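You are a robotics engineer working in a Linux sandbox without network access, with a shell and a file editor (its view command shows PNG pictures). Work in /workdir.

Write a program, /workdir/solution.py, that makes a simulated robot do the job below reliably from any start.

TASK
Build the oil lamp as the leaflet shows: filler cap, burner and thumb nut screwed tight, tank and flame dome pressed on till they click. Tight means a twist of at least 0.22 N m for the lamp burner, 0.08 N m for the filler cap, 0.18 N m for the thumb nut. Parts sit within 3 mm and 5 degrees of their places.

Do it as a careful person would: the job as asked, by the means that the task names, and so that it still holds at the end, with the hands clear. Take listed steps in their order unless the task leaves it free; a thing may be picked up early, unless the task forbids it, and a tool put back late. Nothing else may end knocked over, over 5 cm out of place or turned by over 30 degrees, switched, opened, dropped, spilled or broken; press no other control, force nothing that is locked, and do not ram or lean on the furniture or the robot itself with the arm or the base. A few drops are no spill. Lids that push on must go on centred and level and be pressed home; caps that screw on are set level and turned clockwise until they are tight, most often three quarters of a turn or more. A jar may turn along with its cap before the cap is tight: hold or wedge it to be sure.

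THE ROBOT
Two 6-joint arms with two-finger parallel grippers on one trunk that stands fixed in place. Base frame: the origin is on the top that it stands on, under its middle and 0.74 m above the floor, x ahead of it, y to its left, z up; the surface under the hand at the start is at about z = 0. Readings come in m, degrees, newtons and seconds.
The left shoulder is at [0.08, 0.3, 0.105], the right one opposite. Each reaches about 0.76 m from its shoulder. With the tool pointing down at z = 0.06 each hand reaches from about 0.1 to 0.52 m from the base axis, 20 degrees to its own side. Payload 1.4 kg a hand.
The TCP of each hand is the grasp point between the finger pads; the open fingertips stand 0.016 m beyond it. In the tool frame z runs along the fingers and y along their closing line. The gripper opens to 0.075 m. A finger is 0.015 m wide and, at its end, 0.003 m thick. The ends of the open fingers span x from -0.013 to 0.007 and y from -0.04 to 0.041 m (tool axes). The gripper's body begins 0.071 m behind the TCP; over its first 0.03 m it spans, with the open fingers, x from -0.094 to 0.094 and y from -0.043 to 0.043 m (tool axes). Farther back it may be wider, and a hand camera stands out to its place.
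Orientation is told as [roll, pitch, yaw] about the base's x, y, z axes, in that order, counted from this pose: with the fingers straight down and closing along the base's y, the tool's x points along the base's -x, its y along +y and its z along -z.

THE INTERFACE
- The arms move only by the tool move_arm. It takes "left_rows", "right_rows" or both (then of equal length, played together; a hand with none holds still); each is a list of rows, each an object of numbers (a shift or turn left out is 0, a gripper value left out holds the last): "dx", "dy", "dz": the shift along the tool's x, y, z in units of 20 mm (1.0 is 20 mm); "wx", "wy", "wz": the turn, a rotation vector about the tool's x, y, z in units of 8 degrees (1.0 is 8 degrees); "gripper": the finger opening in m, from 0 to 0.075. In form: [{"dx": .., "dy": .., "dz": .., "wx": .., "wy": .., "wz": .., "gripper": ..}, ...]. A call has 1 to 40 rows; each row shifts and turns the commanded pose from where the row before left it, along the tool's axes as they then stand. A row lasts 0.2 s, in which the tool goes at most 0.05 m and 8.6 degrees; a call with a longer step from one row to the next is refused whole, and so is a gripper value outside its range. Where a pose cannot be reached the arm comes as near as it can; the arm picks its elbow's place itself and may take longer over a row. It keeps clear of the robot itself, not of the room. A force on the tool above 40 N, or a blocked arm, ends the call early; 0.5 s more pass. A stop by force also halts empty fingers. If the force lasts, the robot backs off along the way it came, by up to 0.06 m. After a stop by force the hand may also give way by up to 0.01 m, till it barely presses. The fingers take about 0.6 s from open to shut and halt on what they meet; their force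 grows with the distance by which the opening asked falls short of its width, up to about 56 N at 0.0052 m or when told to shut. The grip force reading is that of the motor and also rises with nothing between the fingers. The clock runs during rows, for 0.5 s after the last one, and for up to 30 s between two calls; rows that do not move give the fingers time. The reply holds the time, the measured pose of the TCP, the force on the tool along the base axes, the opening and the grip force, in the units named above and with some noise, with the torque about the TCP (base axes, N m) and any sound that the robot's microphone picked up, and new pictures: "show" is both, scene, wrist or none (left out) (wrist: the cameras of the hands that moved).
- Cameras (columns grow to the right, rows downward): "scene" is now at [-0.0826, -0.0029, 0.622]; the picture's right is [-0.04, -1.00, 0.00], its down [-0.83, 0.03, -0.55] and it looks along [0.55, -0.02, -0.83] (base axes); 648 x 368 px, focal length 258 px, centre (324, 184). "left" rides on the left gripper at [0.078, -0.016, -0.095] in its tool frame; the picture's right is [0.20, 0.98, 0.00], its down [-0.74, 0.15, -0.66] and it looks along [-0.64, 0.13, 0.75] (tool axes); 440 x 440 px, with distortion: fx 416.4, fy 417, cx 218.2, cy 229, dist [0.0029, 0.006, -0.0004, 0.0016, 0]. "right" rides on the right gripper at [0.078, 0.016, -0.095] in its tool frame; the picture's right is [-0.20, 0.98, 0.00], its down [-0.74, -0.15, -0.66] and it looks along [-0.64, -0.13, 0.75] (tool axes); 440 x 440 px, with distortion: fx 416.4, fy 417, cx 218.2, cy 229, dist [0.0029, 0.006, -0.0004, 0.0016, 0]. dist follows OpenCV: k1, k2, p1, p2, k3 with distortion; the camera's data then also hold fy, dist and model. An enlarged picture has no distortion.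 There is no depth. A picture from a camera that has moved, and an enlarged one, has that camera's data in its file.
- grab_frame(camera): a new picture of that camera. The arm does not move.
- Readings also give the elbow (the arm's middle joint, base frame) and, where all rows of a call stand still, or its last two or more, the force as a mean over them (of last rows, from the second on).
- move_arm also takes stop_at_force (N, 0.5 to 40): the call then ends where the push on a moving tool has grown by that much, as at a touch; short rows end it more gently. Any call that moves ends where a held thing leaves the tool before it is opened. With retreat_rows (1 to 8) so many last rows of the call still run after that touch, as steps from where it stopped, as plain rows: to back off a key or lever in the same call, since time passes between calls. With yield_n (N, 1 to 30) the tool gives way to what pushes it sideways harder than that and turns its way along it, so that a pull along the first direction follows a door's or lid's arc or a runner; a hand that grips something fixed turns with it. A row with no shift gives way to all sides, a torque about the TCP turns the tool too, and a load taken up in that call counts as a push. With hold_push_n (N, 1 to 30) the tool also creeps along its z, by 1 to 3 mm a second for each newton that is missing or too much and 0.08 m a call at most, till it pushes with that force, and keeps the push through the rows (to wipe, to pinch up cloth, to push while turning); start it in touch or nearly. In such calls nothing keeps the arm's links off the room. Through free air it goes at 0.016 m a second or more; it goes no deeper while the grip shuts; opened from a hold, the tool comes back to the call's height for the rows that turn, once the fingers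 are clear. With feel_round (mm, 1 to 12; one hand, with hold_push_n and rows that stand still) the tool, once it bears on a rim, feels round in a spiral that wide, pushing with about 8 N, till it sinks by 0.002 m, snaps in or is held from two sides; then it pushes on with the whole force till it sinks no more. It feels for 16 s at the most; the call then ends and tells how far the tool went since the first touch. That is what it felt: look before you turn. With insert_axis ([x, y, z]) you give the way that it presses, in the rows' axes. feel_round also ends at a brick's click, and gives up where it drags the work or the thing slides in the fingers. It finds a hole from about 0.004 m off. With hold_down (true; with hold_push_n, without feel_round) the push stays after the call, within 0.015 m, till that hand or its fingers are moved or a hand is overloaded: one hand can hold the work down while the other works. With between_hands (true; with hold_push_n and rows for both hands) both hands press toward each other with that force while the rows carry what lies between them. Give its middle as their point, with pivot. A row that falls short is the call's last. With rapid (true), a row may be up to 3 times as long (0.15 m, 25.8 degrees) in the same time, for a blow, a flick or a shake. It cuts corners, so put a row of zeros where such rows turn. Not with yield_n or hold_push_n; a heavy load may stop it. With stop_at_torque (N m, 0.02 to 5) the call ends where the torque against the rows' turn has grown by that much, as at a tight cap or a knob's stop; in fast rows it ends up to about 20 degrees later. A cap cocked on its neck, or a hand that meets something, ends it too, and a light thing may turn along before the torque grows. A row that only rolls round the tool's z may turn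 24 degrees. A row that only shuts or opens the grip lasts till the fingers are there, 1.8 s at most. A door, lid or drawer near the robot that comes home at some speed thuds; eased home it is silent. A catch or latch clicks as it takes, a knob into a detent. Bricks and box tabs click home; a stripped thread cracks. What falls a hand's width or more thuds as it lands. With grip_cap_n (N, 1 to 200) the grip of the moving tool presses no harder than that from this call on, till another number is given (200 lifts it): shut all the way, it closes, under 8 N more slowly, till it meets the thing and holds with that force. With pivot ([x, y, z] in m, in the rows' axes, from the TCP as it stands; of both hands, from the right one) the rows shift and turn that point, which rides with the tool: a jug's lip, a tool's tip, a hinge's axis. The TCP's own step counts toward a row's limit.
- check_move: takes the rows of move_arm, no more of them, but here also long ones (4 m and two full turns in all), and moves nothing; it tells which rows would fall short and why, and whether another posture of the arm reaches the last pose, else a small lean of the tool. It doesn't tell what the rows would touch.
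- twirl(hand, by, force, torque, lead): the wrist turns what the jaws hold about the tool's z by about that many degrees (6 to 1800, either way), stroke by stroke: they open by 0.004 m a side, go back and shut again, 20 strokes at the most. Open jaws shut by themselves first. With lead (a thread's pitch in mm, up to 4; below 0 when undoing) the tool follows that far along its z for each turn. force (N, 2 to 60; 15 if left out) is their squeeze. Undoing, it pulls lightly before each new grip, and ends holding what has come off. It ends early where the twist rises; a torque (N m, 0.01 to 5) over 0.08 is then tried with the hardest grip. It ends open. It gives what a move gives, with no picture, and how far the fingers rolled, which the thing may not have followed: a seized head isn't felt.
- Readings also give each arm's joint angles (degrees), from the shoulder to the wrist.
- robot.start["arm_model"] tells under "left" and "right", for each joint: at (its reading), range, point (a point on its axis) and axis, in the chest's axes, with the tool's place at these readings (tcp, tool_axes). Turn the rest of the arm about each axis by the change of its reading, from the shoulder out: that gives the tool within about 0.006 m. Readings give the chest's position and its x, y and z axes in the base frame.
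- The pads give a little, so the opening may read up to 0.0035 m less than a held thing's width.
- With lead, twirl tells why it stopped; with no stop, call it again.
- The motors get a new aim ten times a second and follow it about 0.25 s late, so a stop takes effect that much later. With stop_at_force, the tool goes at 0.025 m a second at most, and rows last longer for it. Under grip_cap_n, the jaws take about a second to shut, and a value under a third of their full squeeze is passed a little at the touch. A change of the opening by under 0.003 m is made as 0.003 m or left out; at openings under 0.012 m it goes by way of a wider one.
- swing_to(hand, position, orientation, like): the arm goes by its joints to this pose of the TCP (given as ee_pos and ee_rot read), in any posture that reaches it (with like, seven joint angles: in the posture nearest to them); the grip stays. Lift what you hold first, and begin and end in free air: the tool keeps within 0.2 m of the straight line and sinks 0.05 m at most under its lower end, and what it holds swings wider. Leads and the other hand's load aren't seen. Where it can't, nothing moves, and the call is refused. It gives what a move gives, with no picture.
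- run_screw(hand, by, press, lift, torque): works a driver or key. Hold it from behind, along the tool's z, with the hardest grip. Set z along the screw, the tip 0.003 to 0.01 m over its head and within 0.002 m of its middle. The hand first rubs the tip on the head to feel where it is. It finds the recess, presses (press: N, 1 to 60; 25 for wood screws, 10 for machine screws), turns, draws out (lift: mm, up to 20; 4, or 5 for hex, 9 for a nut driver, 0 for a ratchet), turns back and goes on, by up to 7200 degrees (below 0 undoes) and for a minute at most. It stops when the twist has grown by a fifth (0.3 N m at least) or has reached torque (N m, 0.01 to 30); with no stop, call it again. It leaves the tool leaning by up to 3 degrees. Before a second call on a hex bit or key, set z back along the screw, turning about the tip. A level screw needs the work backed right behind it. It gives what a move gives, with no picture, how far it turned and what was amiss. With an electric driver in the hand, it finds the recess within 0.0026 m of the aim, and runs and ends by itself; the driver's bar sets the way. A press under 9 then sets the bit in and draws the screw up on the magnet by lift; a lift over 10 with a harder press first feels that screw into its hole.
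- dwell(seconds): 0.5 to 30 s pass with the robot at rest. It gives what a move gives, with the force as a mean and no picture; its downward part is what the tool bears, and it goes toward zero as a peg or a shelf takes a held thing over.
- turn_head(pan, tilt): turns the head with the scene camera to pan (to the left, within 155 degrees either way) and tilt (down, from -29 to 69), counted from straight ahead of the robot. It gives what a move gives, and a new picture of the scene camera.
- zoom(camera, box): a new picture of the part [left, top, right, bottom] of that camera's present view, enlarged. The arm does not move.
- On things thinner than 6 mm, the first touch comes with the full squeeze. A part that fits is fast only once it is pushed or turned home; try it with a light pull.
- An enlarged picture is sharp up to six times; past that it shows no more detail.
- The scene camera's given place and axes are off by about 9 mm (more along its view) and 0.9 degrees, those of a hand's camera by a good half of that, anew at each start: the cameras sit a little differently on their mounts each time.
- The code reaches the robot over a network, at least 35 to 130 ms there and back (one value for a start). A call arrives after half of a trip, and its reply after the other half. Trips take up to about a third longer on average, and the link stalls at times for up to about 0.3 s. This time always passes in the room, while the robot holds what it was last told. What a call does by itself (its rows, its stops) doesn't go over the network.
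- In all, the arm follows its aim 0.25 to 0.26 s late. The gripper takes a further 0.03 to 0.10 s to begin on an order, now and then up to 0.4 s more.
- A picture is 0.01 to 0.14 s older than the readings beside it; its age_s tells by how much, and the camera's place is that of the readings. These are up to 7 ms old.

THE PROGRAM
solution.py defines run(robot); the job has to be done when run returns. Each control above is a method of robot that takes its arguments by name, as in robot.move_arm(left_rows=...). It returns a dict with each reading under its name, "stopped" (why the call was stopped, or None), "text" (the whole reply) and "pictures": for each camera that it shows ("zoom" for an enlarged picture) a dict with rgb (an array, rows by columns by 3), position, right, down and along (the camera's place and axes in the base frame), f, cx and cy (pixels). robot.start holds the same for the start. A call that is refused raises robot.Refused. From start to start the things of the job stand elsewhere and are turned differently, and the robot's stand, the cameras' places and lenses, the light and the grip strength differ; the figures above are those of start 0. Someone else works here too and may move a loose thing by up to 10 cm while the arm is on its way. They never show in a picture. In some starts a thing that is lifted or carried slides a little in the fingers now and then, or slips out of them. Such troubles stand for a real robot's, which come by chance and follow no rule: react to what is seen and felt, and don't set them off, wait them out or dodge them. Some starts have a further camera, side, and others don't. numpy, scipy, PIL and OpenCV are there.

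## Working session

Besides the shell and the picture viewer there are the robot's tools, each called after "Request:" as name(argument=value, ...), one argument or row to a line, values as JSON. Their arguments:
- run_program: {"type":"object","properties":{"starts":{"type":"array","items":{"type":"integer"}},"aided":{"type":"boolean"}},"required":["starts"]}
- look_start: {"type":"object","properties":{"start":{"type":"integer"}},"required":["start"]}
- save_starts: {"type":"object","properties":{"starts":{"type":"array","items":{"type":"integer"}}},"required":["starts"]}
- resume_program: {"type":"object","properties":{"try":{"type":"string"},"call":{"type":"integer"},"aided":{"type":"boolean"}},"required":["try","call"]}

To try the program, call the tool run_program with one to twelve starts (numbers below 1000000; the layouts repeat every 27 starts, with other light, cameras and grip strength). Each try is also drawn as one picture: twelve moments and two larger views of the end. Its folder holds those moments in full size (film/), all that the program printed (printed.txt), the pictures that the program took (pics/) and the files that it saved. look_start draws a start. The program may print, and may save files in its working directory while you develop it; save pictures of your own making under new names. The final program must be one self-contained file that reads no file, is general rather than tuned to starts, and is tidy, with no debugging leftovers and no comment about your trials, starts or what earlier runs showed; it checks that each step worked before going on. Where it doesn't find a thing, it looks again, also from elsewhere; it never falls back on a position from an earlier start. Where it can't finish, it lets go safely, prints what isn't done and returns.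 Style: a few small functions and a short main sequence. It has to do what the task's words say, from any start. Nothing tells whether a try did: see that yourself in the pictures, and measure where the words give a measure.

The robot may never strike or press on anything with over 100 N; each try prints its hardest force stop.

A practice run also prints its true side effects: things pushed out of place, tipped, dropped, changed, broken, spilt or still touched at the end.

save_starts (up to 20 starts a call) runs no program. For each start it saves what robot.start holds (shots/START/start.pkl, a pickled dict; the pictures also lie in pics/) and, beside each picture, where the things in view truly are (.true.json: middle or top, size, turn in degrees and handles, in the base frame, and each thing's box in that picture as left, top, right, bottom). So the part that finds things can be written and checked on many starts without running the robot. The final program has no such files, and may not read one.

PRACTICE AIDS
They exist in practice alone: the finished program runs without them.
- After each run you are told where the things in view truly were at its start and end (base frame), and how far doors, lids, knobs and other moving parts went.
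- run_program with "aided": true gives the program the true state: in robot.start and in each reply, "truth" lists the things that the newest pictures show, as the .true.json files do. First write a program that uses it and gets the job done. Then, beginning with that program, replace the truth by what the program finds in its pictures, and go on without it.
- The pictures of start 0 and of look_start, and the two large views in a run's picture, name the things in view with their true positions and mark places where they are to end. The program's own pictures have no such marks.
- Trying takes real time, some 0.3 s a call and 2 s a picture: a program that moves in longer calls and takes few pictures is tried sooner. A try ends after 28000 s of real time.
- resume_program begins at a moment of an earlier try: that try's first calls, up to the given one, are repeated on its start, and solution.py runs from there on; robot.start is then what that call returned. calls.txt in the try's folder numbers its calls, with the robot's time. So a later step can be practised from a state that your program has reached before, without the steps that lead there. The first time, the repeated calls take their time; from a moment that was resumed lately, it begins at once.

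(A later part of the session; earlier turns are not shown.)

```bash
cd /workdir; cat src/c_vision.py
```

```text
from b_things import *


# ---------------------------------------------------------------- pictures

class Picture:
    """A picture without distortion from the camera that the Thing `camera` stands for."""

    def __init__(self, camera, data):
        self.camera, self.f, self.centre = camera, float(data["f"]), np.array([data["cx"], data["cy"]], float)
        self.rgb = cv2.GaussianBlur(np.asarray(data["rgb"], np.float32), (0, 0), 0.8)
        self.size = np.array(self.rgb.shape[1::-1])
        grey = self.rgb.mean(2, keepdims=True)
        vivid = 2 * self.rgb - 1.3 * grey
        scale = 0.5 / (cv2.GaussianBlur(grey, (0, 0), 2.5)[..., None] + 40)
        self.slopes = [cv2.Sobel(vivid, -1, *way, ksize=1) * scale for way in ((1, 0), (0, 1))]
        self.faint = 0.012 + 2 * np.median(np.hypot(*map(length, self.slopes)))
        self.maps = {}

    def pixels(self, points):
        return points[..., :2] / np.maximum(points[..., 2:], 1e-3) * self.f + self.centre

    def holds(self, uv, border=2):
        return np.all((uv >= border) & (uv < self.size - border), axis=-1)

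    def read(self, image, uv):
        """The image's values at an array of pixel places."""
        flat = uv.reshape(-1, 2).astype(np.float32)
        rows = np.resize(flat, (len(flat) // 1024 + 1, 1024, 2))
        values = cv2.remap(image, rows, None, cv2.INTER_LINEAR).reshape(-1, *image.shape[2:])
        return values[:len(flat)].reshape(uv.shape[:-1] + image.shape[2:])

    def steps(self, uv, normals, reach):
        """Edges met within reach along each normal: their offsets and strengths (0 to 1)."""
        offsets = np.arange(-reach, reach + 1.0)
        along = normals[:, ::-1] * (1, -1)
        lines = uv[:, None] + offsets[:, None] * normals[:, None]
        gx, gy = (sum(self.read(g, lines + k * along[:, None]) for k in (-2, 0, 2)) / 3 for g in self.slopes)
        nx, ny = normals.T[..., None, None]
        size, askew = length(gx * nx + gy * ny), length(gx * ny - gy * nx)
        before, here, after = size[:, :-2], size[:, 1:-1], size[:, 2:]
        strength = np.maximum(here - 1.5 * askew[:, 1:-1], 0) * ((here > before) & (here >= after))
        fraction = 0.5 * (after - before) / np.maximum(2 * here - before - after, 1e-9)
        return offsets[1:-1] + np.clip(fraction, -0.5, 0.5), strength ** 2 / (strength ** 2 + self.faint ** 2)

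    def grain(self, blur):
        """The direction of the edges near each pixel, as cosine and sine of its double."""
        if blur not in self.maps:
            gx, gy = self.slopes
            xx, yy, xy = (np.sum(a * b, axis=2) for a, b in ((gx, gx), (gy, gy), (gx, gy)))
            pair = np.dstack([xx - yy, 2 * xy]) / (xx + yy + self.faint ** 2)[..., None]
            self.maps[blur] = cv2.GaussianBlur(pair, (0, 0), blur) * np.hypot(1, 0.7 * blur)
        return self.maps[blur]

    def erase(self, uv):
        """Wipes out the edges at these pixels, so that no other thing is matched to them."""
        keep = np.ones(self.rgb.shape[:2], np.float32)
        keep[uv[:, 1].astype(int), uv[:, 0].astype(int)] = 0
        keep = cv2.erode(keep, np.ones((5, 5), np.uint8))[..., None]
        self.slopes, self.maps = [slopes * keep for slopes in self.slopes], {"tints": self.tints()}

    def tints(self):
        """Red against green, green against blue and brightness, all relative to the table's."""
        if "tints" not in self.maps:
            r, g, b = np.log(self.rgb + 8).transpose(2, 0, 1)
            tints = np.dstack([r - g, g - b, (r + g + b) / 3])
            table = (tints[..., 0] > 0) & (tints[..., 1] < -0.06) & (self.rgb.mean(2) > 60)
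            if table.mean() > 0.1 or self.camera.table is None:
                self.camera.table = np.median(tints[table], axis=0) if table.any() else TABLE_TINT
            self.maps["tints"] = tints - self.camera.table.astype(np.float32)
        return self.maps["tints"]

    def likeness(self, colour):
        """How well each pixel suits a colour (0 to 1); a mirror may show any."""
        if colour == "mirror":
            return 1 - 0.4 * self.likeness("table")
        if colour not in self.maps:
            low, high = np.array(COLOURS[colour], np.float32).T
            beyond = np.maximum(np.maximum(low - self.tints(), self.tints() - high), 0) / np.float32([0.04, 0.04, 0.15])
            self.maps[colour] = np.exp(-0.5 * np.sum(beyond ** 2, axis=2))
        return self.maps[colour]


# ---------------------------------------------------------------- what is known

JOINT_OFFSETS = np.radians([1.2, 0.7, 0.7, 2.2, 1.0, 2.5])
JOINT_GIVE = np.radians([0, 0.035, 0.05, 0.55, 0.7, 0])
JOINT_SLACK = np.radians([0.06, 0.06, 0.06, 0.1, 0.1, 0.1])
EDGE_BIAS = 0.15 * MM  # a thing may look this much stouter or slimmer, which makes its size a poor gauge of depth


def doubt(tilt=0.0, yaw=0.0, across=0.0, up=0.0):
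    """Standard deviations of a pose, from degrees and mm."""
    return np.r_[np.radians([tilt, tilt, yaw]), np.array([across, across, up]) * MM]


def skew(v):
    return np.array([[0, -v[2], v[1]], [v[2], 0, -v[0]], [-v[1], v[0], 0]])


class World:
    """The things, and a Kalman filter over the errors of their poses and of the arms' joints."""

    def __init__(self):
        self.things = {}
        self.x = np.zeros(0)
        self.P = np.zeros((0, 0))

    def add(self, thing, size=6):
        thing.slot = slice(len(self.x), len(self.x) + size)
        self.x, self.P = np.pad(self.x, (0, size)), np.pad(self.P, (0, size))
        self.things[thing.name] = thing
        return thing

    def add_hand(self, name, q):
        hand = self.add(Thing(name), 18)
        hand.q = q
        self.forget(hand, np.r_[JOINT_OFFSETS, 0.25 * JOINT_GIVE, JOINT_SLACK])
        self.x[hand.slot][6:12] = JOINT_GIVE
        return hand

    def forget(self, thing, sigma):
        self.x[thing.slot], self.P[thing.slot], self.P[:, thing.slot] = 0, 0, 0
        self.loosen(thing, sigma)

    def loosen(self, thing, sigma):
        """Adds doubt; what is held turns about the pads."""
        root = np.diag(sigma)
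        if thing.name in STEPS and thing.parent and thing.parent.q is not None:
            root[3:, :3] = -skew(thing.local[:3, 3]) @ root[:3, :3]
        self.P[thing.slot, thing.slot] += root @ root.T

    def put(self, thing, T, sigma, parent=None):
        """The thing is at T in its parent's frame, give or take sigma."""
        thing.parent, thing.local = parent, T
        self.forget(thing, sigma)

    def hand_over(self, thing, parent, sigma):
        """The thing stays where it is and moves with another parent from now on."""
        self.put(thing, inverse(self.pose(parent)) @ self.pose(thing), sigma, parent)

    def moved(self, hand, q):
        """New readings of an arm: the farther it went, the more its slack has changed."""
        way = np.abs(q - hand.q)
        keep = np.exp(-np.minimum(way, 1) * 0.15 - way.max() / 40)
        slack = np.arange(hand.slot.stop - 6, hand.slot.stop)
        self.x[slack] *= keep
        self.P[slack] *= keep[:, None]
        self.P[:, slack] *= keep
        self.P[slack, slack] += (1 - keep ** 2) * JOINT_SLACK ** 2
        hand.q = q

    def age(self, camera):
        """A little fresh doubt before each picture keeps the filter willing to learn."""
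        self.loosen(camera, doubt(0.02, 0.02, 0.04, 0.04))
        if camera.parent:
            self.loosen(camera.parent, np.r_[0.015 * JOINT_OFFSETS, np.zeros(12)])

    def joint_errors(self, hand, q):
        offset, give, slack = self.x[hand.slot].reshape(3, 6)
        return np.degrees(offset + give * weight_torques(hand.name, q) + slack)

    def placed(self):
        return [thing for thing in self.things.values() if thing.local is not None and thing.known()]

    def pose(self, thing):
        if thing is None:
            return np.eye(4)
        if thing.q is not None:
            return tool_pose(thing.name, thing.q + self.joint_errors(thing, thing.q))
        return self.pose(thing.parent) @ nudged(thing.local, self.x[thing.slot])

    def seen_from(self, other, thing):
        return inverse(self.pose(other)) @ self.pose(thing)

    def twists(self, thing):
        """How each state turns and shifts the thing, about the base's origin."""
        if thing is None:
            return np.zeros((6, len(self.x)))
        J = self.twists(thing.parent)
        if thing.q is not None:
            _, points, axes = chain(thing.name, thing.q + self.joint_errors(thing, thing.q))
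            joints = np.vstack([axes.T, np.cross(points, axes).T])
            J[:, thing.slot] = np.hstack([joints, joints * weight_torques(thing.name, thing.q), joints])
        else:
            R = self.pose(thing.parent)[:3, :3]
            J[:, thing.slot] = np.block([[R, 0 * R], [skew(self.pose(thing)[:3, 3]) @ R, R]])
        return J

    def relative_twists(self, other, thing):
        """The same relative to another thing, in that one's frame."""
        T = inverse(self.pose(other))
        R = T[:3, :3]
        return np.block([[R, 0 * R], [skew(T[:3, 3]) @ R, R]]) @ (self.twists(thing) - self.twists(other))

    def ground(self, thing, point, height):
        """Takes it that a point of the thing lies at this height, unless its height is already sure."""
        H = np.c_[-skew(point), np.eye(3)][2] @ self.twists(thing)
        variance, noise = H @ self.P @ H, (0.7 * MM) ** 2
        if variance > noise:
            gain = self.P @ H / (variance + noise)
            self.x, self.P = self.x + gain * (height - point[2]), self.P - np.outer(gain, H @ self.P)

    # ------------------------------------------------------------ fitting

    def arms_before(self, camera):
        """Middles (camera frame) and radii of the balls that cover the arms before a camera."""
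        balls = np.vstack([arm_balls(hand.name, hand.q + self.joint_errors(hand, hand.q),
                                     hand_balls(hand.name, 0)[2 * len(FINGER_BALLS):])
                           for hand in self.things.values() if hand.q is not None and hand is not camera.parent])
        at = carry(inverse(self.pose(camera)), balls[:, :3])
        return at[at[:, 2] > 0.02], balls[at[:, 2] > 0.02, 3]

    def in_sight(self, picture, points):
        """Which points (camera frame) are in the picture with nothing known before them."""
        seen = picture.holds(picture.pixels(points), 4) & (points[:, 2] > 0.02)
        for thing in self.placed():
            if thing.mesh and thing.colour != "glass":
                seen[seen] = ~thing.mesh.hides(self.seen_from(picture.camera, thing), points[seen])
        at, radii = self.arms_before(picture.camera)
        before = length(at) < length(points)[:, None]
        return seen & ~np.any(before & (length(np.cross(unit(points)[:, None], at)) < radii), axis=1)

    def edge_points(self, picture, thing, count=400):
        """Visible points on the thing's edges, in its own frame, with their normals in the picture."""
        T = self.seen_from(picture.camera, thing)
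        points, normals = edge_points(picture, thing.mesh, T, 8 * count)
        inside = np.flatnonzero(picture.holds(picture.pixels(carry(T, points))))
        inside = inside[::len(inside) // count + 1]
        seen = inside[self.in_sight(picture, carry(T, points[inside]))]
        return points[seen], normals[seen]

    def slide(self, picture, thing):
        """Coarse match: moves the estimate across the picture to where its edges suit best."""
        points, normals = self.edge_points(picture, thing, 200)
        if len(points) < 12:
            return
        at = carry(self.seen_from(picture.camera, thing), points)
        G = self.relative_twists(picture.camera, thing)
        middle = at.mean(0)
        H = picture.f / middle[2] * np.c_[np.eye(2), -middle[:2] / middle[2]] @ np.c_[-skew(middle), np.eye(3)] @ G
        S = H @ self.P @ H.T + np.eye(2)
        reach = np.minimum(3.5 * np.sqrt(np.diag(S)), 200)
        step = max(1.5, reach.max() / 30)
        shifts = corners(*(np.arange(-(r // step), r // step + 1) * step for r in reach), [0])[:, :2]
        gain = self.P @ H.T @ np.linalg.inv(S)
        twists = shifts @ (G @ gain).T
        uv = picture.pixels(at + np.cross(twists[:, None, :3], at) + twists[:, None, 3:])
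        score = match(picture, uv, normals, round(step)) - 0.005 * np.sum(shifts @ np.linalg.inv(S) * shifts, axis=1)
        self.x = self.x + gain @ shifts[np.argmax(score)]

    def refine(self, picture, thing, prior, widths):
        """Pulls the thing's edges onto the picture's, with ever less tolerance; gives their support."""
        points, normals = self.edge_points(picture, thing)
        if len(points) < 25:
            return None
        at = carry(self.seen_from(picture.camera, thing), points)
        start = picture.pixels(at)
        noise = np.hypot(0.7, 0.2 * MM * picture.f / at[:, 2].mean())
        offsets, strengths = picture.steps(start, normals, int(3 * noise * widths[0]) + 2)
        for width in widths:
            at = carry(self.seen_from(picture.camera, thing), points)
            gaps = offsets - np.sum((picture.pixels(at) - start) * normals, axis=1)[:, None]
            near = strengths * np.exp(-0.5 * (gaps / (noise * width)) ** 2)
            gap, support = np.take_along_axis(gaps, near.argmax(1)[:, None], 1)[:, 0], near.max(1)
            pull = picture.f / at[:, 2:] * np.c_[normals, -np.sum(normals * at[:, :2], axis=1) / at[:, 2]]
            A = np.c_[np.cross(at, pull), pull]
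            weights = support / (support + 0.2) * min(1, 40 / len(points)) / (noise ** 2 * max(width, 1))
            swelling = pull @ unit(at.mean(0))
            swelling *= EDGE_BIAS * picture.f / at[:, 2].mean() / (np.median(np.abs(swelling)) + 1e-9)
            weighted = A.T * weights - np.outer(A.T @ (weights * swelling), weights * swelling) / (1 + weights @ swelling ** 2)
            G, information = self.relative_twists(picture.camera, thing), weighted @ A
            gain = self.P @ G.T @ np.linalg.inv(np.eye(6) + information @ G @ self.P @ G.T)
            self.x = prior + gain @ weighted @ (gap + A @ G @ (self.x - prior))
        return support.mean(), self.P - gain @ information @ G @ self.P

    def fit(self, picture, thing, least=0.45, wide=6.0):
        """Fits the thing to the picture and keeps the result if it is good; gives its quality."""
        prior, middle = self.x, carry(self.seen_from(picture.camera, thing), thing.mesh.centre)
        if not picture.holds(picture.pixels(middle), -picture.f * thing.mesh.radius / max(middle[2], 0.02)):
            return 0.0
        self.slide(picture, thing)
        for widths in ([wide, wide, 0.7 * wide, 0.5 * wide], [0.5 * wide, 2, 2, 1.5], [1.5, 1, 1, 1]):
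            result = self.refine(picture, thing, prior, widths)
            if result is None:
                self.x = prior
                return 0.0
        quality, P = result
        change = self.x - prior
        surprise = change @ np.linalg.pinv(self.P, 1e-10, hermitian=True) @ change
        if quality < least or surprise > 40:
            self.x = prior
            return 0.0
        self.P = (P + P.T) / 2
        return quality

    def refit(self, picture, thing, least, loose, doubts):
        """Fits a thing that may have moved with the loose one by one of these doubts; a larger one must fit clearly better."""
        saved, best = (self.x, self.P), (0.0, self.x, self.P)
        for sigma in doubts:
            self.x, self.P = saved[0], saved[1].copy()
            self.loosen(loose, sigma)
            quality = self.fit(picture, thing, least)
            if quality > 1.12 * best[0]:
                best = quality, self.x, self.P
        quality, self.x, self.P = best
        return quality

    def respin(self, picture, thing):
        """The reflector's dish looks alike at every turn: takes the turn at which the sleeve shows best, and tells how well."""
        start, sleeve, options = self.seen_from(thing.parent, thing), Mesh(*SLEEVE), []
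        self.x = self.x.copy()
        self.x[thing.slot] = 0
        for angle in range(-60, 61, 5):
            thing.local = start @ DISH @ turn(2, angle) @ inverse(DISH)
            T = self.seen_from(picture.camera, thing)
            points, normals = edge_points(picture, sleeve, T, 150)
            seen = self.in_sight(picture, carry(T, points))
            suits = match(picture, picture.pixels(carry(T, points[seen])), normals[seen], 1.5) if seen.any() else 0
            options.append((np.sqrt(seen.mean()) * (suits - 0.1) - 0.02 * bool(angle) - abs(angle) / 1500, angle, thing.local))
        score, angle, thing.local = max(options, key=lambda option: option[0])
        if angle:
            self.loosen(thing, doubt(3, 3, 1, 1))
            self.fit(picture, thing, 0.2)
        return score

    # ------------------------------------------------------------ searching

    def showing(self, picture, thing):
        """Pixels that show the thing, and which share they are of all that it turns to the camera."""
        T = self.seen_from(picture.camera, thing)
        points = carry(T, thing.mesh.samples(150, inverse(T)[:3, 3]))
        seen = self.in_sight(picture, points)
        return picture.pixels(points[seen]), seen.sum() / max(np.sum(~thing.mesh.hides(T, points)), 1)

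    def colour_share(self, picture, thing):
        """How much of the thing shows with the colour that it should have."""
        uv, share = self.showing(picture, thing)
        return picture.read(picture.likeness(thing.colour), uv).mean() * min(share / 0.6, 1) if len(uv) else 0.0

    def covered(self, picture):
        """Mask of the pixels that show the arms or a known thing on which nothing lies."""
        mask = np.zeros(picture.rgb.shape[:2], np.uint8)
        for at, radius in zip(*self.arms_before(picture.camera)):
            cv2.circle(mask, picture.pixels(at).astype(int).tolist(), int(picture.f * radius * length(at) / at[2] ** 2), 1, -1)
        for thing in self.placed():
            if thing.mesh and thing.name != "rack":
                points = carry(self.seen_from(picture.camera, thing), thing.mesh.points)
                for face in thing.mesh.faces[np.all(points[thing.mesh.faces, 2] > 0.02, axis=1)]:
                    cv2.fillConvexPoly(mask, picture.pixels(points[face]).astype(np.int32), 1)
        return cv2.dilate(mask, np.ones((7, 7), np.uint8))

    def explain(self, picture, thing):
        """Takes a known thing's edges out of the picture."""
        points = self.edge_points(picture, thing, int(8000 * thing.mesh.radius) + 300)[0]
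        picture.erase(picture.pixels(carry(self.seen_from(picture.camera, thing), points)))

    def guesses(self, picture, thing, rests, spots, step):
        """Scores and poses, best first, of the thing lying in one of the rests at one of the spots."""
        view = inverse(self.pose(picture.camera))
        mesh, likeness, fresh = thing.mesh, picture.likeness(thing.colour), 1 - np.float32(0.6) * self.covered(picture)
        middles = carry(view, spots + carry(rests[0], mesh.centre))
        if not len(spots) or middles[:, 2].max() < 0.03:
            return []
        scale = picture.f / np.median(middles[middles[:, 2] > 0.03, 2])
        nearby = cv2.blur(likeness, (int(1.2 * mesh.radius * scale) + 1,) * 2)
        spots = spots[(picture.read(nearby, picture.pixels(middles)) > 0.06) & (middles[:, 2] > 0.03)]
        cell = np.unique(spots // (0.16 * picture.f / scale), axis=0, return_inverse=True)[1].ravel()
        found = []
        for group, rest in itertools.product([spots[cell == c] for c in np.unique(cell)], rests):
            T = view @ shift(*group.mean(0)) @ rest
            eye, moves = inverse(T)[:3, 3], (group - group.mean(0))[:, None] @ view[:3, :3].T
            inside = carry(T, mesh.samples(40, eye))
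            colour = picture.read(likeness, picture.pixels(inside[~mesh.hides(T, inside)] + moves)).mean(1)
            good = np.flatnonzero(colour > max(0.12, 0.5 * colour.max()))
            if len(good):
                points, normals = edge_points(picture, mesh, T, 120)
                seen = ~mesh.hides(T, carry(T, points))
                uv = picture.pixels(carry(T, points[seen]) + moves[good])
                score = match(picture, uv, normals[seen], int(np.ceil(0.7 * step * scale))) + 0.3 * colour[good]
                score *= picture.read(fresh, uv).mean(1)
                found.append((score.max(), shift(*group[good[score.argmax()]]) @ rest))
        return sorted(found, key=lambda guess: -guess[0])

    def search(self, picture, thing, rests, spots, step, doubt_of, tries):
        """Tries the best guesses in turn; gives the merit and the fitted pose of each."""
        saved = self.x.copy(), self.P.copy(), thing.parent, thing.local
        tried, results = [], []
        for _, T in self.guesses(picture, thing, rests, spots, step):
            if len(tried) < tries and all(apart(thing.mesh, T, other) > 0.3 * thing.mesh.radius for other in tried):
                tried.append(T)
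                self.put(thing, T, doubt_of(thing, T))
                quality = self.fit(picture, thing, 0.2)
                if quality > 0.35 and thing.name == "reflector":
                    quality += self.respin(picture, thing)
                if quality and plausible(thing.mesh, T, self.pose(thing)):
                    results.append((quality * (0.4 + 0.6 * self.colour_share(picture, thing)), self.pose(thing)))
                self.x, self.P, thing.parent, thing.local = saved[0].copy(), saved[1].copy(), *saved[2:]
        return sorted(results, key=lambda result: -result[0])


def apart(mesh, A, B):
    """How far the mesh's points lie apart in two poses, on average."""
    return length(carry(A, mesh.points[::7]) - carry(B, mesh.points[::7])).mean()


def plausible(mesh, guess, fitted):
    """Whether a fitted pose still rests about as the guess did."""
    sunk = carry(guess, mesh.points)[:, 2].min() - carry(fitted, mesh.points)[:, 2].min()
    return abs(sunk) < 0.012 and length(guess[2, :3] - fitted[2, :3]) < 0.3


def edge_points(picture, mesh, T, count):
    """Points on the edges of a mesh posed at T before the camera, and their normals in the picture."""
    edges, fractions = mesh.outline(inverse(T)[:3, 3], count)
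    a, b = mesh.points[mesh.edges[edges].T]
    along = unit(picture.pixels(carry(T, b)) - picture.pixels(carry(T, a)))
    return a + fractions[:, None] * (b - a), along[:, ::-1] * (1, -1)


def match(picture, uv, normals, blur):
    """How well edges with these normals suit the picture, for each set of pixel places."""
    nx, ny = normals.T
    return np.mean(np.minimum(np.sum(picture.read(picture.grain(blur), uv) * np.c_[nx * nx - ny * ny, 2 * nx * ny],
                                     axis=-1), 0.8), axis=-1)
```

```bash
cd /workdir; cat src/d_arm.py
```

```text
from c_vision import *


# ---------------------------------------------------------------- keeping clear

LEVERS = np.radians([0.5, 0.5, 0.45, 0.28, 0.22, 0.16])
PARKED = np.array([0.0, -25, 70, 45, 90, 0])
TABLE = block((-2000, 2000), (-2000, 2000), (-100, 0))
RANDOM = np.random.default_rng(0)


class Obstacles:
    """The table's block and those of some things, as they stand in the world or else in their own frames."""

    def __init__(self, world, things):
        blocks = [(thing, world.pose(thing) @ T if world else T, *rest) for thing in things for T, *rest in thing.blocks]
        self.owners, poses, halves, rounded = zip((None, *TABLE), *blocks)
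        self.views = np.array([inverse(T) for T in poses])
        self.halves, self.rounded = np.array(halves)[:, None], np.array(rounded)

    def gaps(self, points):
        """The distance of each block from each point."""
        at = points @ self.views[:, :3, :3].swapaxes(1, 2) + self.views[:, None, :3, 3]
        at[self.rounded, :, 0], at[self.rounded, :, 1] = length(at[self.rounded, :, :2]), 0
        beyond = np.abs(at) - self.halves
        return length(np.maximum(beyond, 0)) + np.minimum(beyond.max(2), 0)


class Room:
    """What an arm must keep clear of; its fingers and load may come close to the near things."""

    def __init__(self, arm, gap=None, near=(), but=(), loaded=True):
        world, other = arm.world, arm.other
        self.arm = arm
        self.obstacles = Obstacles(world, [thing for thing in world.placed() if thing is not arm.load and thing not in but])
        self.others = arm_balls(other.name, PARKED if other in but else other.joints(), hand_balls(other.name, other.gap))
        self.balls = hand_balls(arm.name, arm.gap if gap is None else gap)
        if arm.load and loaded:
            points = carry(world.seen_from(arm.hand, arm.load), arm.load.mesh.samples(50))
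            self.balls = np.vstack([np.c_[points, np.zeros(50)], self.balls])
        tips = np.pad(self.balls[:, 3] < 0.006, (0, 2 + len(LINK_BALLS)))
        fingers = np.arange(len(tips)) < len(self.balls) - len(BODY_BALLS) - len(STALK_BALLS)
        self.lenient = np.array([(owner in near) & (tips if owner and owner.in_lamp() else fingers) for owner in self.obstacles.owners])
        self.lenient[[owner is world.things["trunk"] for owner in self.obstacles.owners], -len(LINK_BALLS):2 - len(LINK_BALLS)] = True

    def clearance(self, q):
        balls = arm_balls(self.arm.name, q, self.balls)
        at, radii = balls[:, :3], balls[:, 3]
        gaps = self.obstacles.gaps(at) - radii
        others = cdist(at, self.others[:, :3]) - radii[:, None] - self.others[:, 3]
        upper = slice(-len(LINK_BALLS), 3 - len(LINK_BALLS))
        own = cdist(at[:len(self.balls)], at[upper]) - radii[:len(self.balls), None] - radii[upper]
        wrist = length(at[-1, :2] - base_of(self.arm.name)[:2]) - 0.07
        return min(np.where(self.lenient & (gaps > -MM), 1, gaps).min(), others.min() - 0.018, 3 * own.min(), 3 * wrist)

    def ease(self, *poses, scale=1):
        """How easily the tool takes these poses (0 to 15); -inf if it cannot take one."""
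        joints = [joints_for(self.arm.name, T) for T in poses]
        room = min(joint_room(self.arm.readings(q)) for q in joints)
        clearance = min(self.clearance(q) for q in joints) / scale if room > 4 else 0
        return min(clearance / 0.002, 10.0) + min(room / 4, 5.0) if clearance > 0.004 else -np.inf


class Router:
    """Finds a way between two postures that keeps a margin, or less where the ends force it."""

    def __init__(self, room, start, goal, margin):
        self.room, self.ends, self.margin = room, np.array([start, goal]), margin
        self.tight = np.array([room.clearance(q) for q in self.ends]) - 2 * MM

    def reach(self, a, b):
        """The farthest posture on the straight way from a to b."""
        way, done, share = np.abs(b - a) @ LEVERS, 0.0, 0.0
        while done < 1:
            q = a + share * (b - a)
            needed = min(self.margin, np.min(self.tight + 0.15 * length((self.ends - q) * LEVERS)))
            spare = self.room.clearance(q) - needed
            if spare < 0:
                return a + done * (b - a)
            done, share = share, min(1.0, share + (spare + 0.008) / max(way, 1e-6))
        return b

    def sample(self):
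        """A posture near the straight way, drawn more or less toward the parked one."""
        q = self.ends[0] + RANDOM.random() * (self.ends[1] - self.ends[0])
        q = q + RANDOM.random() ** 2 * (PARKED - q) * (0, 1, 1, 1, 1, 0) + RANDOM.normal(0, (10, 8, 10, 15, 10, 20))
        return np.clip(q, LOWEST + 6, HIGHEST - 6)

    def way(self, attempts=400):
        start, goal = self.ends
        trees = [[[start]], [[goal]]]
        for attempt in range(attempts):
            self.margin *= 0.6 if attempt % 100 == 99 else 1
            target = self.sample() if attempt else goal
            for tree in trees if attempt % 2 == 0 else trees[::-1]:
                branch = min(tree, key=lambda branch: length((branch[-1] - target) * LEVERS))
                target = self.reach(branch[-1], target)
                tree.append(branch + [target])
            if trees[0][-1][-1] is trees[1][-1][-1]:
                return self.shortened(trees[0][-1] + trees[1][-1][-2::-1])
        return None

    def shortened(self, path):
        for rounds in range(3):
            if rounds:
                path = [q for a, b in zip(path, path[1:]) for q in (a, (2 * a + b) / 3, (a + 2 * b) / 3)] + path[-1:]
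            kept, i = path[:1], 0
            while i < len(path) - 1:
                i = next(j for j in range(len(path) - 1, i, -1) if j == i + 1 or self.reach(path[i], path[j]) is path[j])
                kept.append(path[i])
            path = kept
        return path


# ---------------------------------------------------------------- an arm

DEAD_BAND = np.array([0.08, 0.15, 0.0, 0.45, 0.5, 0.45])
ROW_UNITS = np.repeat([np.radians(8), 0.02], 3)
OPEN = 0.075
STIFFNESS = 3000.0


class Arm:
    """Moves one arm to true poses, allowing for the errors and the friction of its joints."""

    def __init__(self, shop, name):
        self.shop, self.world, self.name = shop, shop.world, name
        start = shop.robot.start
        self.aim = pose_of(start[name + "_ee_pos"], start[name + "_ee_rot"])
        self.hand = self.world.add_hand(name, joints_for(name, self.aim))
        self.camera, self.fingers = self.world.add(Thing(name + " camera")), self.world.add(Thing(name + " fingers"))
        self.camera.lens = lens_of(name, start["pictures"][name])
        self.world.put(self.camera, inverse(self.aim) @ camera_pose(start["pictures"][name]), doubt(0.5, 0.5, 4, 4), self.hand)
        self.world.put(self.fingers, np.eye(4), doubt(), self.hand)
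        self.way, self.gap = np.zeros(6), -1.0
        self.load = self.choice = self.other = None
        self.read(start)

    def read(self, reply):
        self.world.moved(self.hand, joints_for(self.name, pose_of(reply[self.name + "_ee_pos"], reply[self.name + "_ee_rot"])))
        if abs(reply[self.name + "_finger_gap"] - self.gap) > 0.15 * MM:
            self.gap = reply[self.name + "_finger_gap"]
            self.fingers.mesh = finger_mesh(self.gap)

    def pose(self):
        return self.world.pose(self.hand)

    def joints(self):
        return self.hand.q + self.world.joint_errors(self.hand, self.hand.q)

    def readings(self, q):
        return q - self.world.joint_errors(self.hand, q) if np.isfinite(q[0]) else q

    def resting_aim(self):
        """The commanded pose at which the arm would stand as it does, pressing on nothing."""
        return tool_pose(self.name, self.hand.q + DEAD_BAND * self.way)

    def rows(self, aims):
        """The robot's argument for going from the present aim through these."""
        steps = [between(np.eye(4), inverse(a) @ b) / ROW_UNITS for a, b in zip([self.aim, *aims], aims)]
        return {self.name + "_rows": [dict(zip(("wx", "wy", "wz", "dx", "dy", "dz"), step.tolist())) for step in steps]}

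    def admits(self, *poses):
        """Whether the robot lets the arm come from the front to these poses close to its own body."""
        first, *others = (self.readings(joints_for(self.name, T)) for T in poses)
        front = first * (0.7, 1, 1, 1, 1, 1)
        way = [*np.linspace(self.hand.q, front, 4)[1:], *np.linspace(front, first, 4)[1:], *others]
        return "fall short" not in self.shop.robot.check_move(**self.rows([tool_pose(self.name, q) for q in way]))["text"]

    def play(self, aims, **options):
        """Commands these poses, a row each; the reply's "stopped" also tells of a row that fell short."""
        for first in range(0, len(aims), 40):
            rows, self.aim = self.rows(aims[first:first + 40]), aims[:first + 40][-1]
            reply = self.shop.call("move_arm", **rows, **options)
            if reply["stopped"] or "out of reach" in reply["text"]:
                self.aim = self.resting_aim()
                return dict(reply, stopped=reply["stopped"] or "out of reach")
        return reply

    def follow(self, path, rest=2, **options):
        """Goes through true postures, with each joint led by its dead band."""
        aims, last = [self.aim], self.hand.q
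        for q in map(self.readings, path):
            if joint_room(q) < -1.5:
                raise Trouble("a pose is out of reach")
            turning = (np.abs(q - last) > 0.12) | ((q - last) * self.way > 0)
            self.way, last = np.where(turning, np.sign(q - last), self.way), np.where(turning, q, last)
            aims += straight(aims[-1], tool_pose(self.name, q + DEAD_BAND * self.way), 0.045, 8.0)
        return self.play(aims[1:] + aims[-1:] * rest, **options)

    def move(self, path, trust=1.0, **options):
        """Follows a path through free air, and takes the place reached as the new reckoning."""
        reply = self.follow(path, **options)
        self.aim = nudged(self.aim, trust * between(self.aim, self.resting_aim()))
        if reply["stopped"]:
            raise Trouble(f"the {self.name} arm was stopped: {reply['stopped']}")

    def relax(self):
        """Stops pressing."""
        self.play(straight(self.aim, self.resting_aim()))

    def feel_down(self, reach, force):
        """Presses down and feels round for a hole, then stops pressing."""
        axis = -self.pose()[2, :3]
        reply = self.play([self.aim] * 2, hold_push_n=force, feel_round=reach, insert_axis=axis.tolist())
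        self.aim = shift(z=-reply[self.name + "_wrist_force"][2] / STIFFNESS) @ self.resting_aim()
        self.relax()

    def line(self, T, step=0.01):
        return [joints_for(self.name, pose) for pose in straight(self.pose(), T, step)]

    def within_reach(self, T):
        """As much of the straight way to a pose as the joints allow."""
        return list(itertools.takewhile(lambda q: joint_room(self.readings(q)) > 0, self.line(T)))

    def glide(self, T, **options):
        self.move(self.line(T), **options)

    def travel(self, q, margin=0.02):
        """Goes to a posture round whatever is in the way."""
        if joint_room(self.readings(q)) < 0:
            raise Trouble("a pose is out of reach")
        way = Router(Room(self), self.joints(), q, margin).way()
        if not way:
            raise Trouble(f"no free way for the {self.name} arm")
        self.go_along(way)

    def go_along(self, way):
        """Goes through these postures, with a halt at each."""
        path = []
        for a, b in zip(way, way[1:]):
            rows = int(length((b - a) * LEVERS) / (0.025 if self.load else 0.04)) + 2
            path += [a + (b - a) * (1 - np.cos(np.pi * (i + 1) / rows)) / 2 for i in range(rows)]
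        if len(path) > 14:
            self.move(path[:-6])
        self.move(path[-6 * (len(path) > 14):])

    def settle(self, T, within, point=(0, 0, 0), upward=1.0, tries=5):
        """Corrects till a point that rides with the tool is in place; the wrist moves only if it must."""
        for attempt in range(tries):
            q, wanted = self.joints(), joints_for(self.name, T)
            wrist = np.abs(wanted - q)[3:] > 0.8 + 0.5 * attempt
            if not wrist.any() and length((carry(T, point) - carry(self.pose(), point)) * (1, 1, upward)) < within:
                return
            q[3:] = np.where(wrist, wanted[3:], q[3:])
            for _ in range(2):
                pose, joints, axes = chain(self.name, q)
                at = carry(pose, point)
                q[:3] += np.degrees(np.linalg.solve(np.cross(axes[:3], at - joints[:3]).T, carry(T, point) - at))
            self.move([q], trust=0.6)

    def grip(self, gap, force=200):
        self.shop.call("move_arm", **{self.name + "_rows": [{"gripper": float(min(gap, OPEN))}]}, grip_cap_n=force)

    def rise(self):
        """Leaves the start pose straight upward, leaning out as far as the wrist needs."""
        T = self.pose()
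        outward = turn(2, SIDE[self.name] * self.joints()[0])
        axis = outward[:3, 1]
        heights = np.linspace(T[2, 3], 0.3, 9)[1:]
        self.move([joints_for(self.name, nudged(T, np.r_[-axis * max(z - 0.14, 0) * 4.9, 0, 0, z - T[2, 3]])) for z in heights])


def lens_of(name, data):
    """A camera's name, focal length, centre and picture size."""
    return name, data["f"], np.array([data["cx"], data["cy"]]), np.array(np.shape(data["rgb"])[1::-1])
```

```bash
cd /workdir; cat src/e_shop.py
```

```text
from d_arm import *


# ---------------------------------------------------------------- looking

UPRIGHT, LYING, INVERTED = (0, 0), (90, 0), (180, 0)
RESTS = {  # tilt and roll of the ways in which a part may lie, the usual one first
    **dict.fromkeys(("cap", "collar", "dome", "nut"), (UPRIGHT, LYING, INVERTED)),
    **dict.fromkeys(("leaflet", "stand", "rack", "tank", "washer"), (UPRIGHT,)),
    "burner": (UPRIGHT, LYING, (118, 0)), "wick": (LYING,), "chimney": (UPRIGHT, (80, 0), (99, 0), INVERTED),
    "reflector": ((52, 0), (90, 46.6), (90, -46.6), LYING, (-90, 0)),
}
ANGULAR = ("leaflet", "stand", "tank", "rack", "reflector")
HOLDERS = {"wick": corners([0], [0], [8]), "washer": corners(range(40, 101, 4), range(-20, 21, 4), (9, 18)),
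           "reflector": corners([-80], [25], [69])}
SLIDES = [doubt(0.3, 0.3, 0.2, 0.2), np.r_[np.radians([2, 10, 2]), 0.005, 0.0005, 0.005]]
LEAST_FIT = {"glass": 0.25, "black": 0.3}
LEAST_MERIT = {"glass": 0.2, "mirror": 0.42}


def grid(step, xs=(-0.04, 0.74), ys=(-0.76, 0.76)):
    return corners(np.arange(*xs, step), np.arange(*ys, step), [0])


def resting(thing, rest, yaw):
    """The thing's pose when it lies on the origin in that way."""
    T = turn(2, yaw) @ turn(0, -rest[0]) @ turn(2, rest[1])
    x, y, _ = carry(T, thing.mesh.centre) * (rest != UPRIGHT)
    return shift(-x, -y, -carry(T, thing.mesh.points)[:, 2].min()) @ T


def poses_of(thing, rest):
    yaws = range(0, 360, 10) if thing.name in ANGULAR else range(0, 360, 15) if rest[0] % 180 else [0]
    return [resting(thing, rest, yaw) for yaw in yaws]


def doubt_lying(thing, T):
    """How far off a guess of a thing that lies on something may be."""
    if thing.name == "wick" and lean(T) < 20:
        return doubt(2, 0, 8, 0.7)
    if thing.name in ("leaflet", "reflector", "washer") or lean(T) % 180 > 1 or T[2, 3] > 0.005:
        return doubt(2 if thing.name == "leaflet" else 7, 7, 8, 7 if thing.name == "washer" else 4)
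    return doubt(0.1, 6 * (thing.name in ANGULAR), 8, 0.2)


class Shop:
    """The robot with its arms and cameras, and all that it has seen."""

    def __init__(self, robot):
        self.robot, self.world = robot, World()
        self.things = {thing.name: self.world.add(thing) for thing in make_things()}
        for thing in (make_trunk(), make_plates()):
            self.world.put(self.world.add(thing), np.eye(4), doubt())
        self.head, self.top = self.world.add(Thing("scene")), self.world.add(Thing("table top"))
        self.arms = [Arm(self, name) for name in SIDE]
        self.arms[0].other, self.arms[1].other = self.arms[::-1]
        self.troubles, self.clicked, self.grasps = 0, False, []

    def call(self, control, **arguments):
        reply = getattr(self.robot, control)(**arguments)
        for arm in self.arms:
            arm.read(reply)
        self.clicked |= bool(re.search(r"heard:.*(snap|click)", reply["text"]))
        return reply

    def zoom(self, camera, low, high):
        box = [int(round(v)) for v in (*low, *high)]
        return self.robot.zoom(camera=camera.lens[0], box=box)["pictures"]["zoom"]

    def close_up(self, camera, point, radius):
        """An enlarged picture of what lies within the radius round a point."""
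        _, f, centre, size = camera.lens
        at = carry(inverse(self.world.pose(camera)), point)
        half = size / size.min() * np.clip(f * radius / max(at[2], 0.02), size.min() / 10, size.min() / 2 - 1)
        middle = np.clip(at[:2] / max(at[2], 0.02) * f + centre, half, size - half)
        self.world.age(camera)
        return Picture(camera, self.zoom(camera, middle - half, middle + half))

    def overview(self, pan=0, tilt=55):
        """The head's whole view, pieced together from enlarged pictures."""
        data = self.call("turn_head", pan=pan, tilt=tilt)["pictures"]["scene"]
        self.head.lens = _, f, centre, size = lens_of("scene", data)
        self.world.put(self.head, camera_pose(data), doubt(0.9, 0.9, 8, 8))
        f, centre, whole = 2.8 * f, 2.8 * centre, np.zeros((*(2.8 * size[::-1]).astype(int), 3), np.float32)
        for corner in itertools.product((0, 0.32, 0.64), repeat=2):
            (x0, y0), (x1, y1) = np.int32(size * corner), np.int32(size * np.add(corner, 0.36))
            tile = self.zoom(self.head, (x0, y0), (x1, y1))
            gain = np.mean(data["rgb"][y0:y1, x0:x1], axis=(0, 1)) / np.mean(tile["rgb"], axis=(0, 1))
            k = f / tile["f"]
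            M = np.array([[k, 0, centre[0] - k * tile["cx"]], [0, k, centre[1] - k * tile["cy"]]])
            cv2.warpAffine(np.float32(tile["rgb"] * gain), M, whole.shape[1::-1], whole, borderMode=cv2.BORDER_TRANSPARENT)
        return Picture(self.head, {"rgb": whole, "f": f, "cx": centre[0], "cy": centre[1]})

    def fit(self, picture, thing, wanted=False):
        """Fits a thing; one in a hand may have slid, and one that is wanted may have been nudged."""
        doubts, loose = [doubt()], thing.parent if thing.mounted and thing.name == "tank" else thing
        if any(loose is arm.load for arm in self.arms):
            doubts = SLIDES
        elif wanted and loose.parent is None and thing.name != "rack":
            doubts += [0.6 * doubt_lying(loose, self.world.pose(loose))]
        quality = self.world.refit(picture, thing, LEAST_FIT.get(thing.colour, 0.38), loose, doubts)
        if quality and thing.parent is None:
            self.ground(thing)
        return quality

    def ground(self, thing):
        """A loose thing neither sinks into what it lies on nor hovers over it."""
        points = carry(self.world.pose(thing), thing.mesh.points)
        lowest = points[points[:, 2].argmin()]
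        levels = self.floors(lowest * (1, 1, 0) + 0.006 * corners((-1, 1), (-1, 1), [0]), thing)[:, 2]
        if np.ptp(levels) < MM and -0.012 < lowest[2] - levels[0] < 0.005 * (thing.name != "reflector"):
            self.world.ground(thing, lowest, levels[0])

    def lamp(self):
        return [thing for thing in self.world.placed() if thing.in_lamp()]

    def host_of(self, part):
        return self.things[STEPS[part.name].host]

    def seat_of(self, part):
        return self.world.pose(self.host_of(part)) @ shift(*np.multiply(STEPS[part.name].seat, MM))

    def in_view(self):
        """The things whose places are known well enough to be fitted."""
        return [thing for thing in self.things.values() if thing.known() and thing.name != "leaflet"]

    def look(self, camera, point, radius, things=()):
        """Fits these things and all others in a camera's view; tells which of them were seen."""
        picture, fingers = self.close_up(camera, point, radius), [arm.fingers for arm in self.arms if arm.camera is camera]
        order = [*fingers, *things, *(thing for thing in self.in_view() if thing not in things)]
        return [thing for thing in order if self.fit(picture, thing, thing in things)]

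    # ------------------------------------------------------------ finding

    def floors(self, spots, thing):
        """The spots raised onto the stand, the tank or the rack where one of these lies under them."""
        spots = spots.copy()
        for under in (self.things[name] for name in ("stand", "rack", "tank")):
            if under.known() and thing.name not in ANGULAR[:4]:
                T, half, _ = under.blocks[0]
                T = self.world.pose(under) @ T
                inside = np.all(np.abs(carry(inverse(T), spots)[:, :2]) < half[:2], axis=1)
                spots[inside, 2] = T[2, 3] + half[2]
        return spots

    def places(self, thing, spots):
        """Poses and spots where the thing may be, the likelier ones first, each with its weight."""
        rack, areas = self.things["rack"], [spots]
        if self.troubles and thing.name in STEPS and self.host_of(thing) in self.lamp():
            yield poses_of(thing, UPRIGHT), carry(self.seat_of(thing), corners([0], [0], (0, 0.005))), 1
        if rack.known() and thing.name in HOLDERS:
            holder = carry(self.world.pose(rack), HOLDERS[thing.name] * MM)
            yield poses_of(thing, UPRIGHT), holder, 1
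            near = length(spots - holder[0]) < 0.25
            if thing.name == "reflector" and near.sum() < 0.5 * len(spots):
                areas.insert(0, spots[near])
        for area, rest in itertools.product(areas, RESTS[thing.name]):
            yield poses_of(thing, rest), area, 1 if rest == RESTS[thing.name][0] else 0.85

    def find(self, picture, thing, around=None):
        """Searches the picture for a thing: all over the table till it is plainly found, or round a point in every pose."""
        step, best, thing.local = 0.007 if thing.name in ANGULAR else 0.004, (0, None), None
        spots, least = self.floors(grid(step), thing), LEAST_MERIT.get(thing.colour, 0.3)
        if around is not None:
            spots = spots[length((spots - around)[:, :2]) < 0.16]
        others = Obstacles(self.world, [other for other in self.in_view() if other.parent is None and other.name != "rack"])
        for poses, spots, weight in self.places(thing, spots):
            found = self.world.search(picture, thing, poses, spots, step, doubt_lying, 16 if thing.colour == "mirror" else 8)
            found = [(weight * merit, T) for merit, T in found
                     if np.mean(others.gaps(carry(T, thing.mesh.samples(100)))[1:].min(0, initial=1) < -3 * MM) < 0.08]
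            best = max([best, *found], key=lambda result: result[0])
            if best[0] > 1.3 * least and around is None:
                break
        if best[0] > least:
            self.world.put(thing, best[1], doubt_lying(thing, best[1]))
            self.world.fit(picture, thing, 0.2)
            self.ground(thing)
            self.world.explain(picture, thing)
        return thing.known()

    def missing(self):
        return [thing for thing in self.things.values() if thing.local is None]

    def measure_top(self, picture):
        """Finds the table's edges, and keeps the arms from going past the far three."""
        T = self.world.pose(self.things["rack"])
        spots = carry(T, grid(0.01, (-1.2, 1.2), (-1.2, 0.6)))
        at = carry(inverse(self.world.pose(self.head)), spots)
        table = cv2.erode(picture.likeness("table"), np.ones((7, 7), np.uint8))
        on = carry(inverse(T), spots[(picture.read(table, picture.pixels(at)) > 0.5) & (at[:, 2] > 0.2)]) / MM
        (left, front, _), (right, back, _) = np.percentile(on, (0.1, 99.9), axis=0)
        self.top.blocks = [block(xs, ys, (-100, 1500)) for xs, ys in (
            ((left - 500, left - 100), (front + 300, back)), ((right + 10, right + 500), (front, back)),
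            ((left, right), (back + 10, back + 500)))]
        self.top.edges = np.array([(left, front), (right, back)]) * MM
        self.world.put(self.top, np.eye(4), doubt(), self.things["rack"])

    def viewpoints(self, room, point, distances, hidden=(), worth=lambda way: 0):
        """Postures from which a hand's camera has a good view of the point, each with its merit and the arm."""
        arm, sight = room.arm, Obstacles(self.world, [thing for thing in self.world.placed() if thing not in hidden])
        eye, ray = arm.camera.local[:3, 3], unit(arm.camera.local[:3, 2] + (0.12, 0, 0.1))
        outward, views = heading(point - base_of(arm.name)), []
        for rolls in ((0,), (-30, 30), (-60, 60), (-90, 90)):
            for yaw, tilt, roll, distance in itertools.product(range(-135, 136, 15), range(-30, 51, 10), rolls, distances):
                T = turn(2, outward + yaw) @ turn(1, -tilt) @ DOWN @ nudged(np.eye(4), np.r_[np.radians(roll) * ray, 0, 0, 0])
                way = T[:3, :3] @ ray
                T[:3, 3] = point - distance * way - T[:3, :3] @ eye
                ease = room.ease(T, scale=2)
                if ease > 5:
                    line = point - np.arange(0.04, distance, 0.015)[:, None] * way
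                    clear = min(sight.gaps(line)[1:].min(), (cdist(line, room.others[:, :3]) - room.others[:, 3]).min())
                    merit = ease + min(clear, 0.025) / 0.002 + worth(way) - abs(roll) / 30
                    views.append((merit + RANDOM.normal(0, 0.3 + min(self.troubles, 2)), arm, joints_for(arm.name, T)))
            if len(views) > 80:
                break
        return views

    def turn_to(self, viewpoints, alone=True):
        """Takes an arm to the best viewpoint to which there is a way, and tells which arm."""
        failed = []
        for _, arm, q in sorted(viewpoints, key=lambda viewpoint: -viewpoint[0]):
            if len(failed) < 8 and all(length((q - other) * LEVERS) > 0.15 for other in failed):
                self.park(*[arm.other] * alone)
                way = Router(Room(arm), arm.joints(), q, 0.03).way(80 + 40 * len(failed))
                if way:
                    arm.go_along(way)
                    return arm
                failed.append(q)

    def park(self, *arms):
        for arm in arms:
            if length((arm.joints() - PARKED) * LEVERS) > 0.05:
                arm.travel(PARKED)

    def review(self, picture, around=None, doubtful=()):
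        """Confirms the loose things that a picture should show and searches it for the others; gives those that are gone."""
        lost = {}
        for thing in self.in_view():
            if thing.known() and thing.parent is None and thing.name != "rack" and self.shows(picture, thing):
                if thing in doubtful or not self.fit(picture, thing, True):
                    lost[thing], thing.local = self.world.pose(thing), None
        self.explain(picture)
        for thing in self.missing():
            self.find(picture, thing, lost[thing][:3, 3] if thing in lost and around is not None else around)
        return {thing: T for thing, T in lost.items() if not thing.known()}

    def survey(self):
        """Clears the head's view of the table and reviews that."""
        self.park(*self.arms)
        picture = self.overview()
        self.take_bearings(picture)
        self.review(picture)
        if not self.top.known() and self.things["rack"].known():
            self.measure_top(picture)

    def peer(self, arm, point, doubtful=()):
        """Reviews a hand's whole view, and the head's if something is gone; tells whether it gave bearings."""
        picture = self.close_up(arm.camera, point, 1.0)
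        agreed = self.take_bearings(picture)
        gone = self.review(picture, point, doubtful)
        for thing, T in gone.items():
            self.world.put(thing, T, doubt_lying(thing, T))
        if gone:
            self.survey()
        return agreed

    def face(self, thing):
        """Takes a hand's camera to look at a thing from the side, and tells which arm's."""
        T = self.world.pose(thing)
        middle, views = carry(T, thing.mesh.centre), []
        hidden = [thing, *(other for other in self.things.values() if other.mounted and thing.in_lamp())]
        for arm in self.arms:
            def worth(way):
                _, behind, above = -way @ T[:3, :3]
                angle = min(behind + 0.3, 0) + 0.5 * above if thing.name == "reflector" else -abs(way[2] + 0.7)
                return 10 * angle - 15 * length(middle - base_of(arm.name))

            views += self.viewpoints(Room(arm, but=[arm.other]), middle, (0.24, 0.3, 0.36), hidden, worth)
        return self.turn_to(views)

    def inspect(self, thing):
        """Looks at a loose thing and its neighbours; if in doubt it is found afresh."""
        arm, T = self.face(thing), self.world.pose(thing)
        if arm:
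            self.peer(arm, carry(T, thing.mesh.centre), [thing] if self.troubles or lean(T) > 15 else [])

    def shows(self, picture, thing):
        """Whether much of the thing would show in the picture, and large enough."""
        near = picture.camera is self.head or length(self.world.seen_from(picture.camera, thing)[:3, 3]) < 0.45
        return near and self.world.showing(picture, thing)[1] > 0.5

    def take_bearings(self, picture):
        """Fits the things in a hand's view, starting from the one that most others agree with."""
        world, things = self.world, self.in_view()
        saved = world.x, world.P
        results = [(0.55, *saved)]
        for first in things:
            if self.fit(picture, first):
                results.append((sum(self.fit(picture, thing) for thing in things if thing is not first), world.x, world.P))
            world.x, world.P = saved
        agreement, world.x, world.P = max(results, key=lambda result: result[0])
        return agreement > 0.55

    def scan(self, arm, needed=0):
        """Looks over the table with a hand till nothing is missing and so many views have given bearings."""
        for x, y in ((0.32, 0.05), (0.36, 0.28), (0.2, 0.15), (0.45, 0.1), (0.45, 0.52), (0.2, 0.5), (0.3, -0.1), (0.58, 0.3)):
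            point = np.array([x, -SIDE[arm.name] * y, 0])
            views = self.viewpoints(Room(arm), point, (0.32, 0.38, 0.44), worth=lambda way: -8 * way[2])
            if (needed > 0 or self.missing()) and self.turn_to(views):
                needed -= self.peer(arm, point)
        self.park(arm)

    def explain(self, picture):
        for thing in self.world.placed():
            if thing.mesh:
                self.world.explain(picture, thing)

    def get_ready(self):
        """Measures each hand's camera against its fingers, clears the view and looks round."""
        for arm in self.arms:
            for gap in (0.02, OPEN):
                arm.grip(gap)
                self.look(arm.camera, arm.pose()[:3, 3], 1.0)
            arm.rise()
        self.survey()
        for arm in self.arms:
            self.scan(arm, 3)
```

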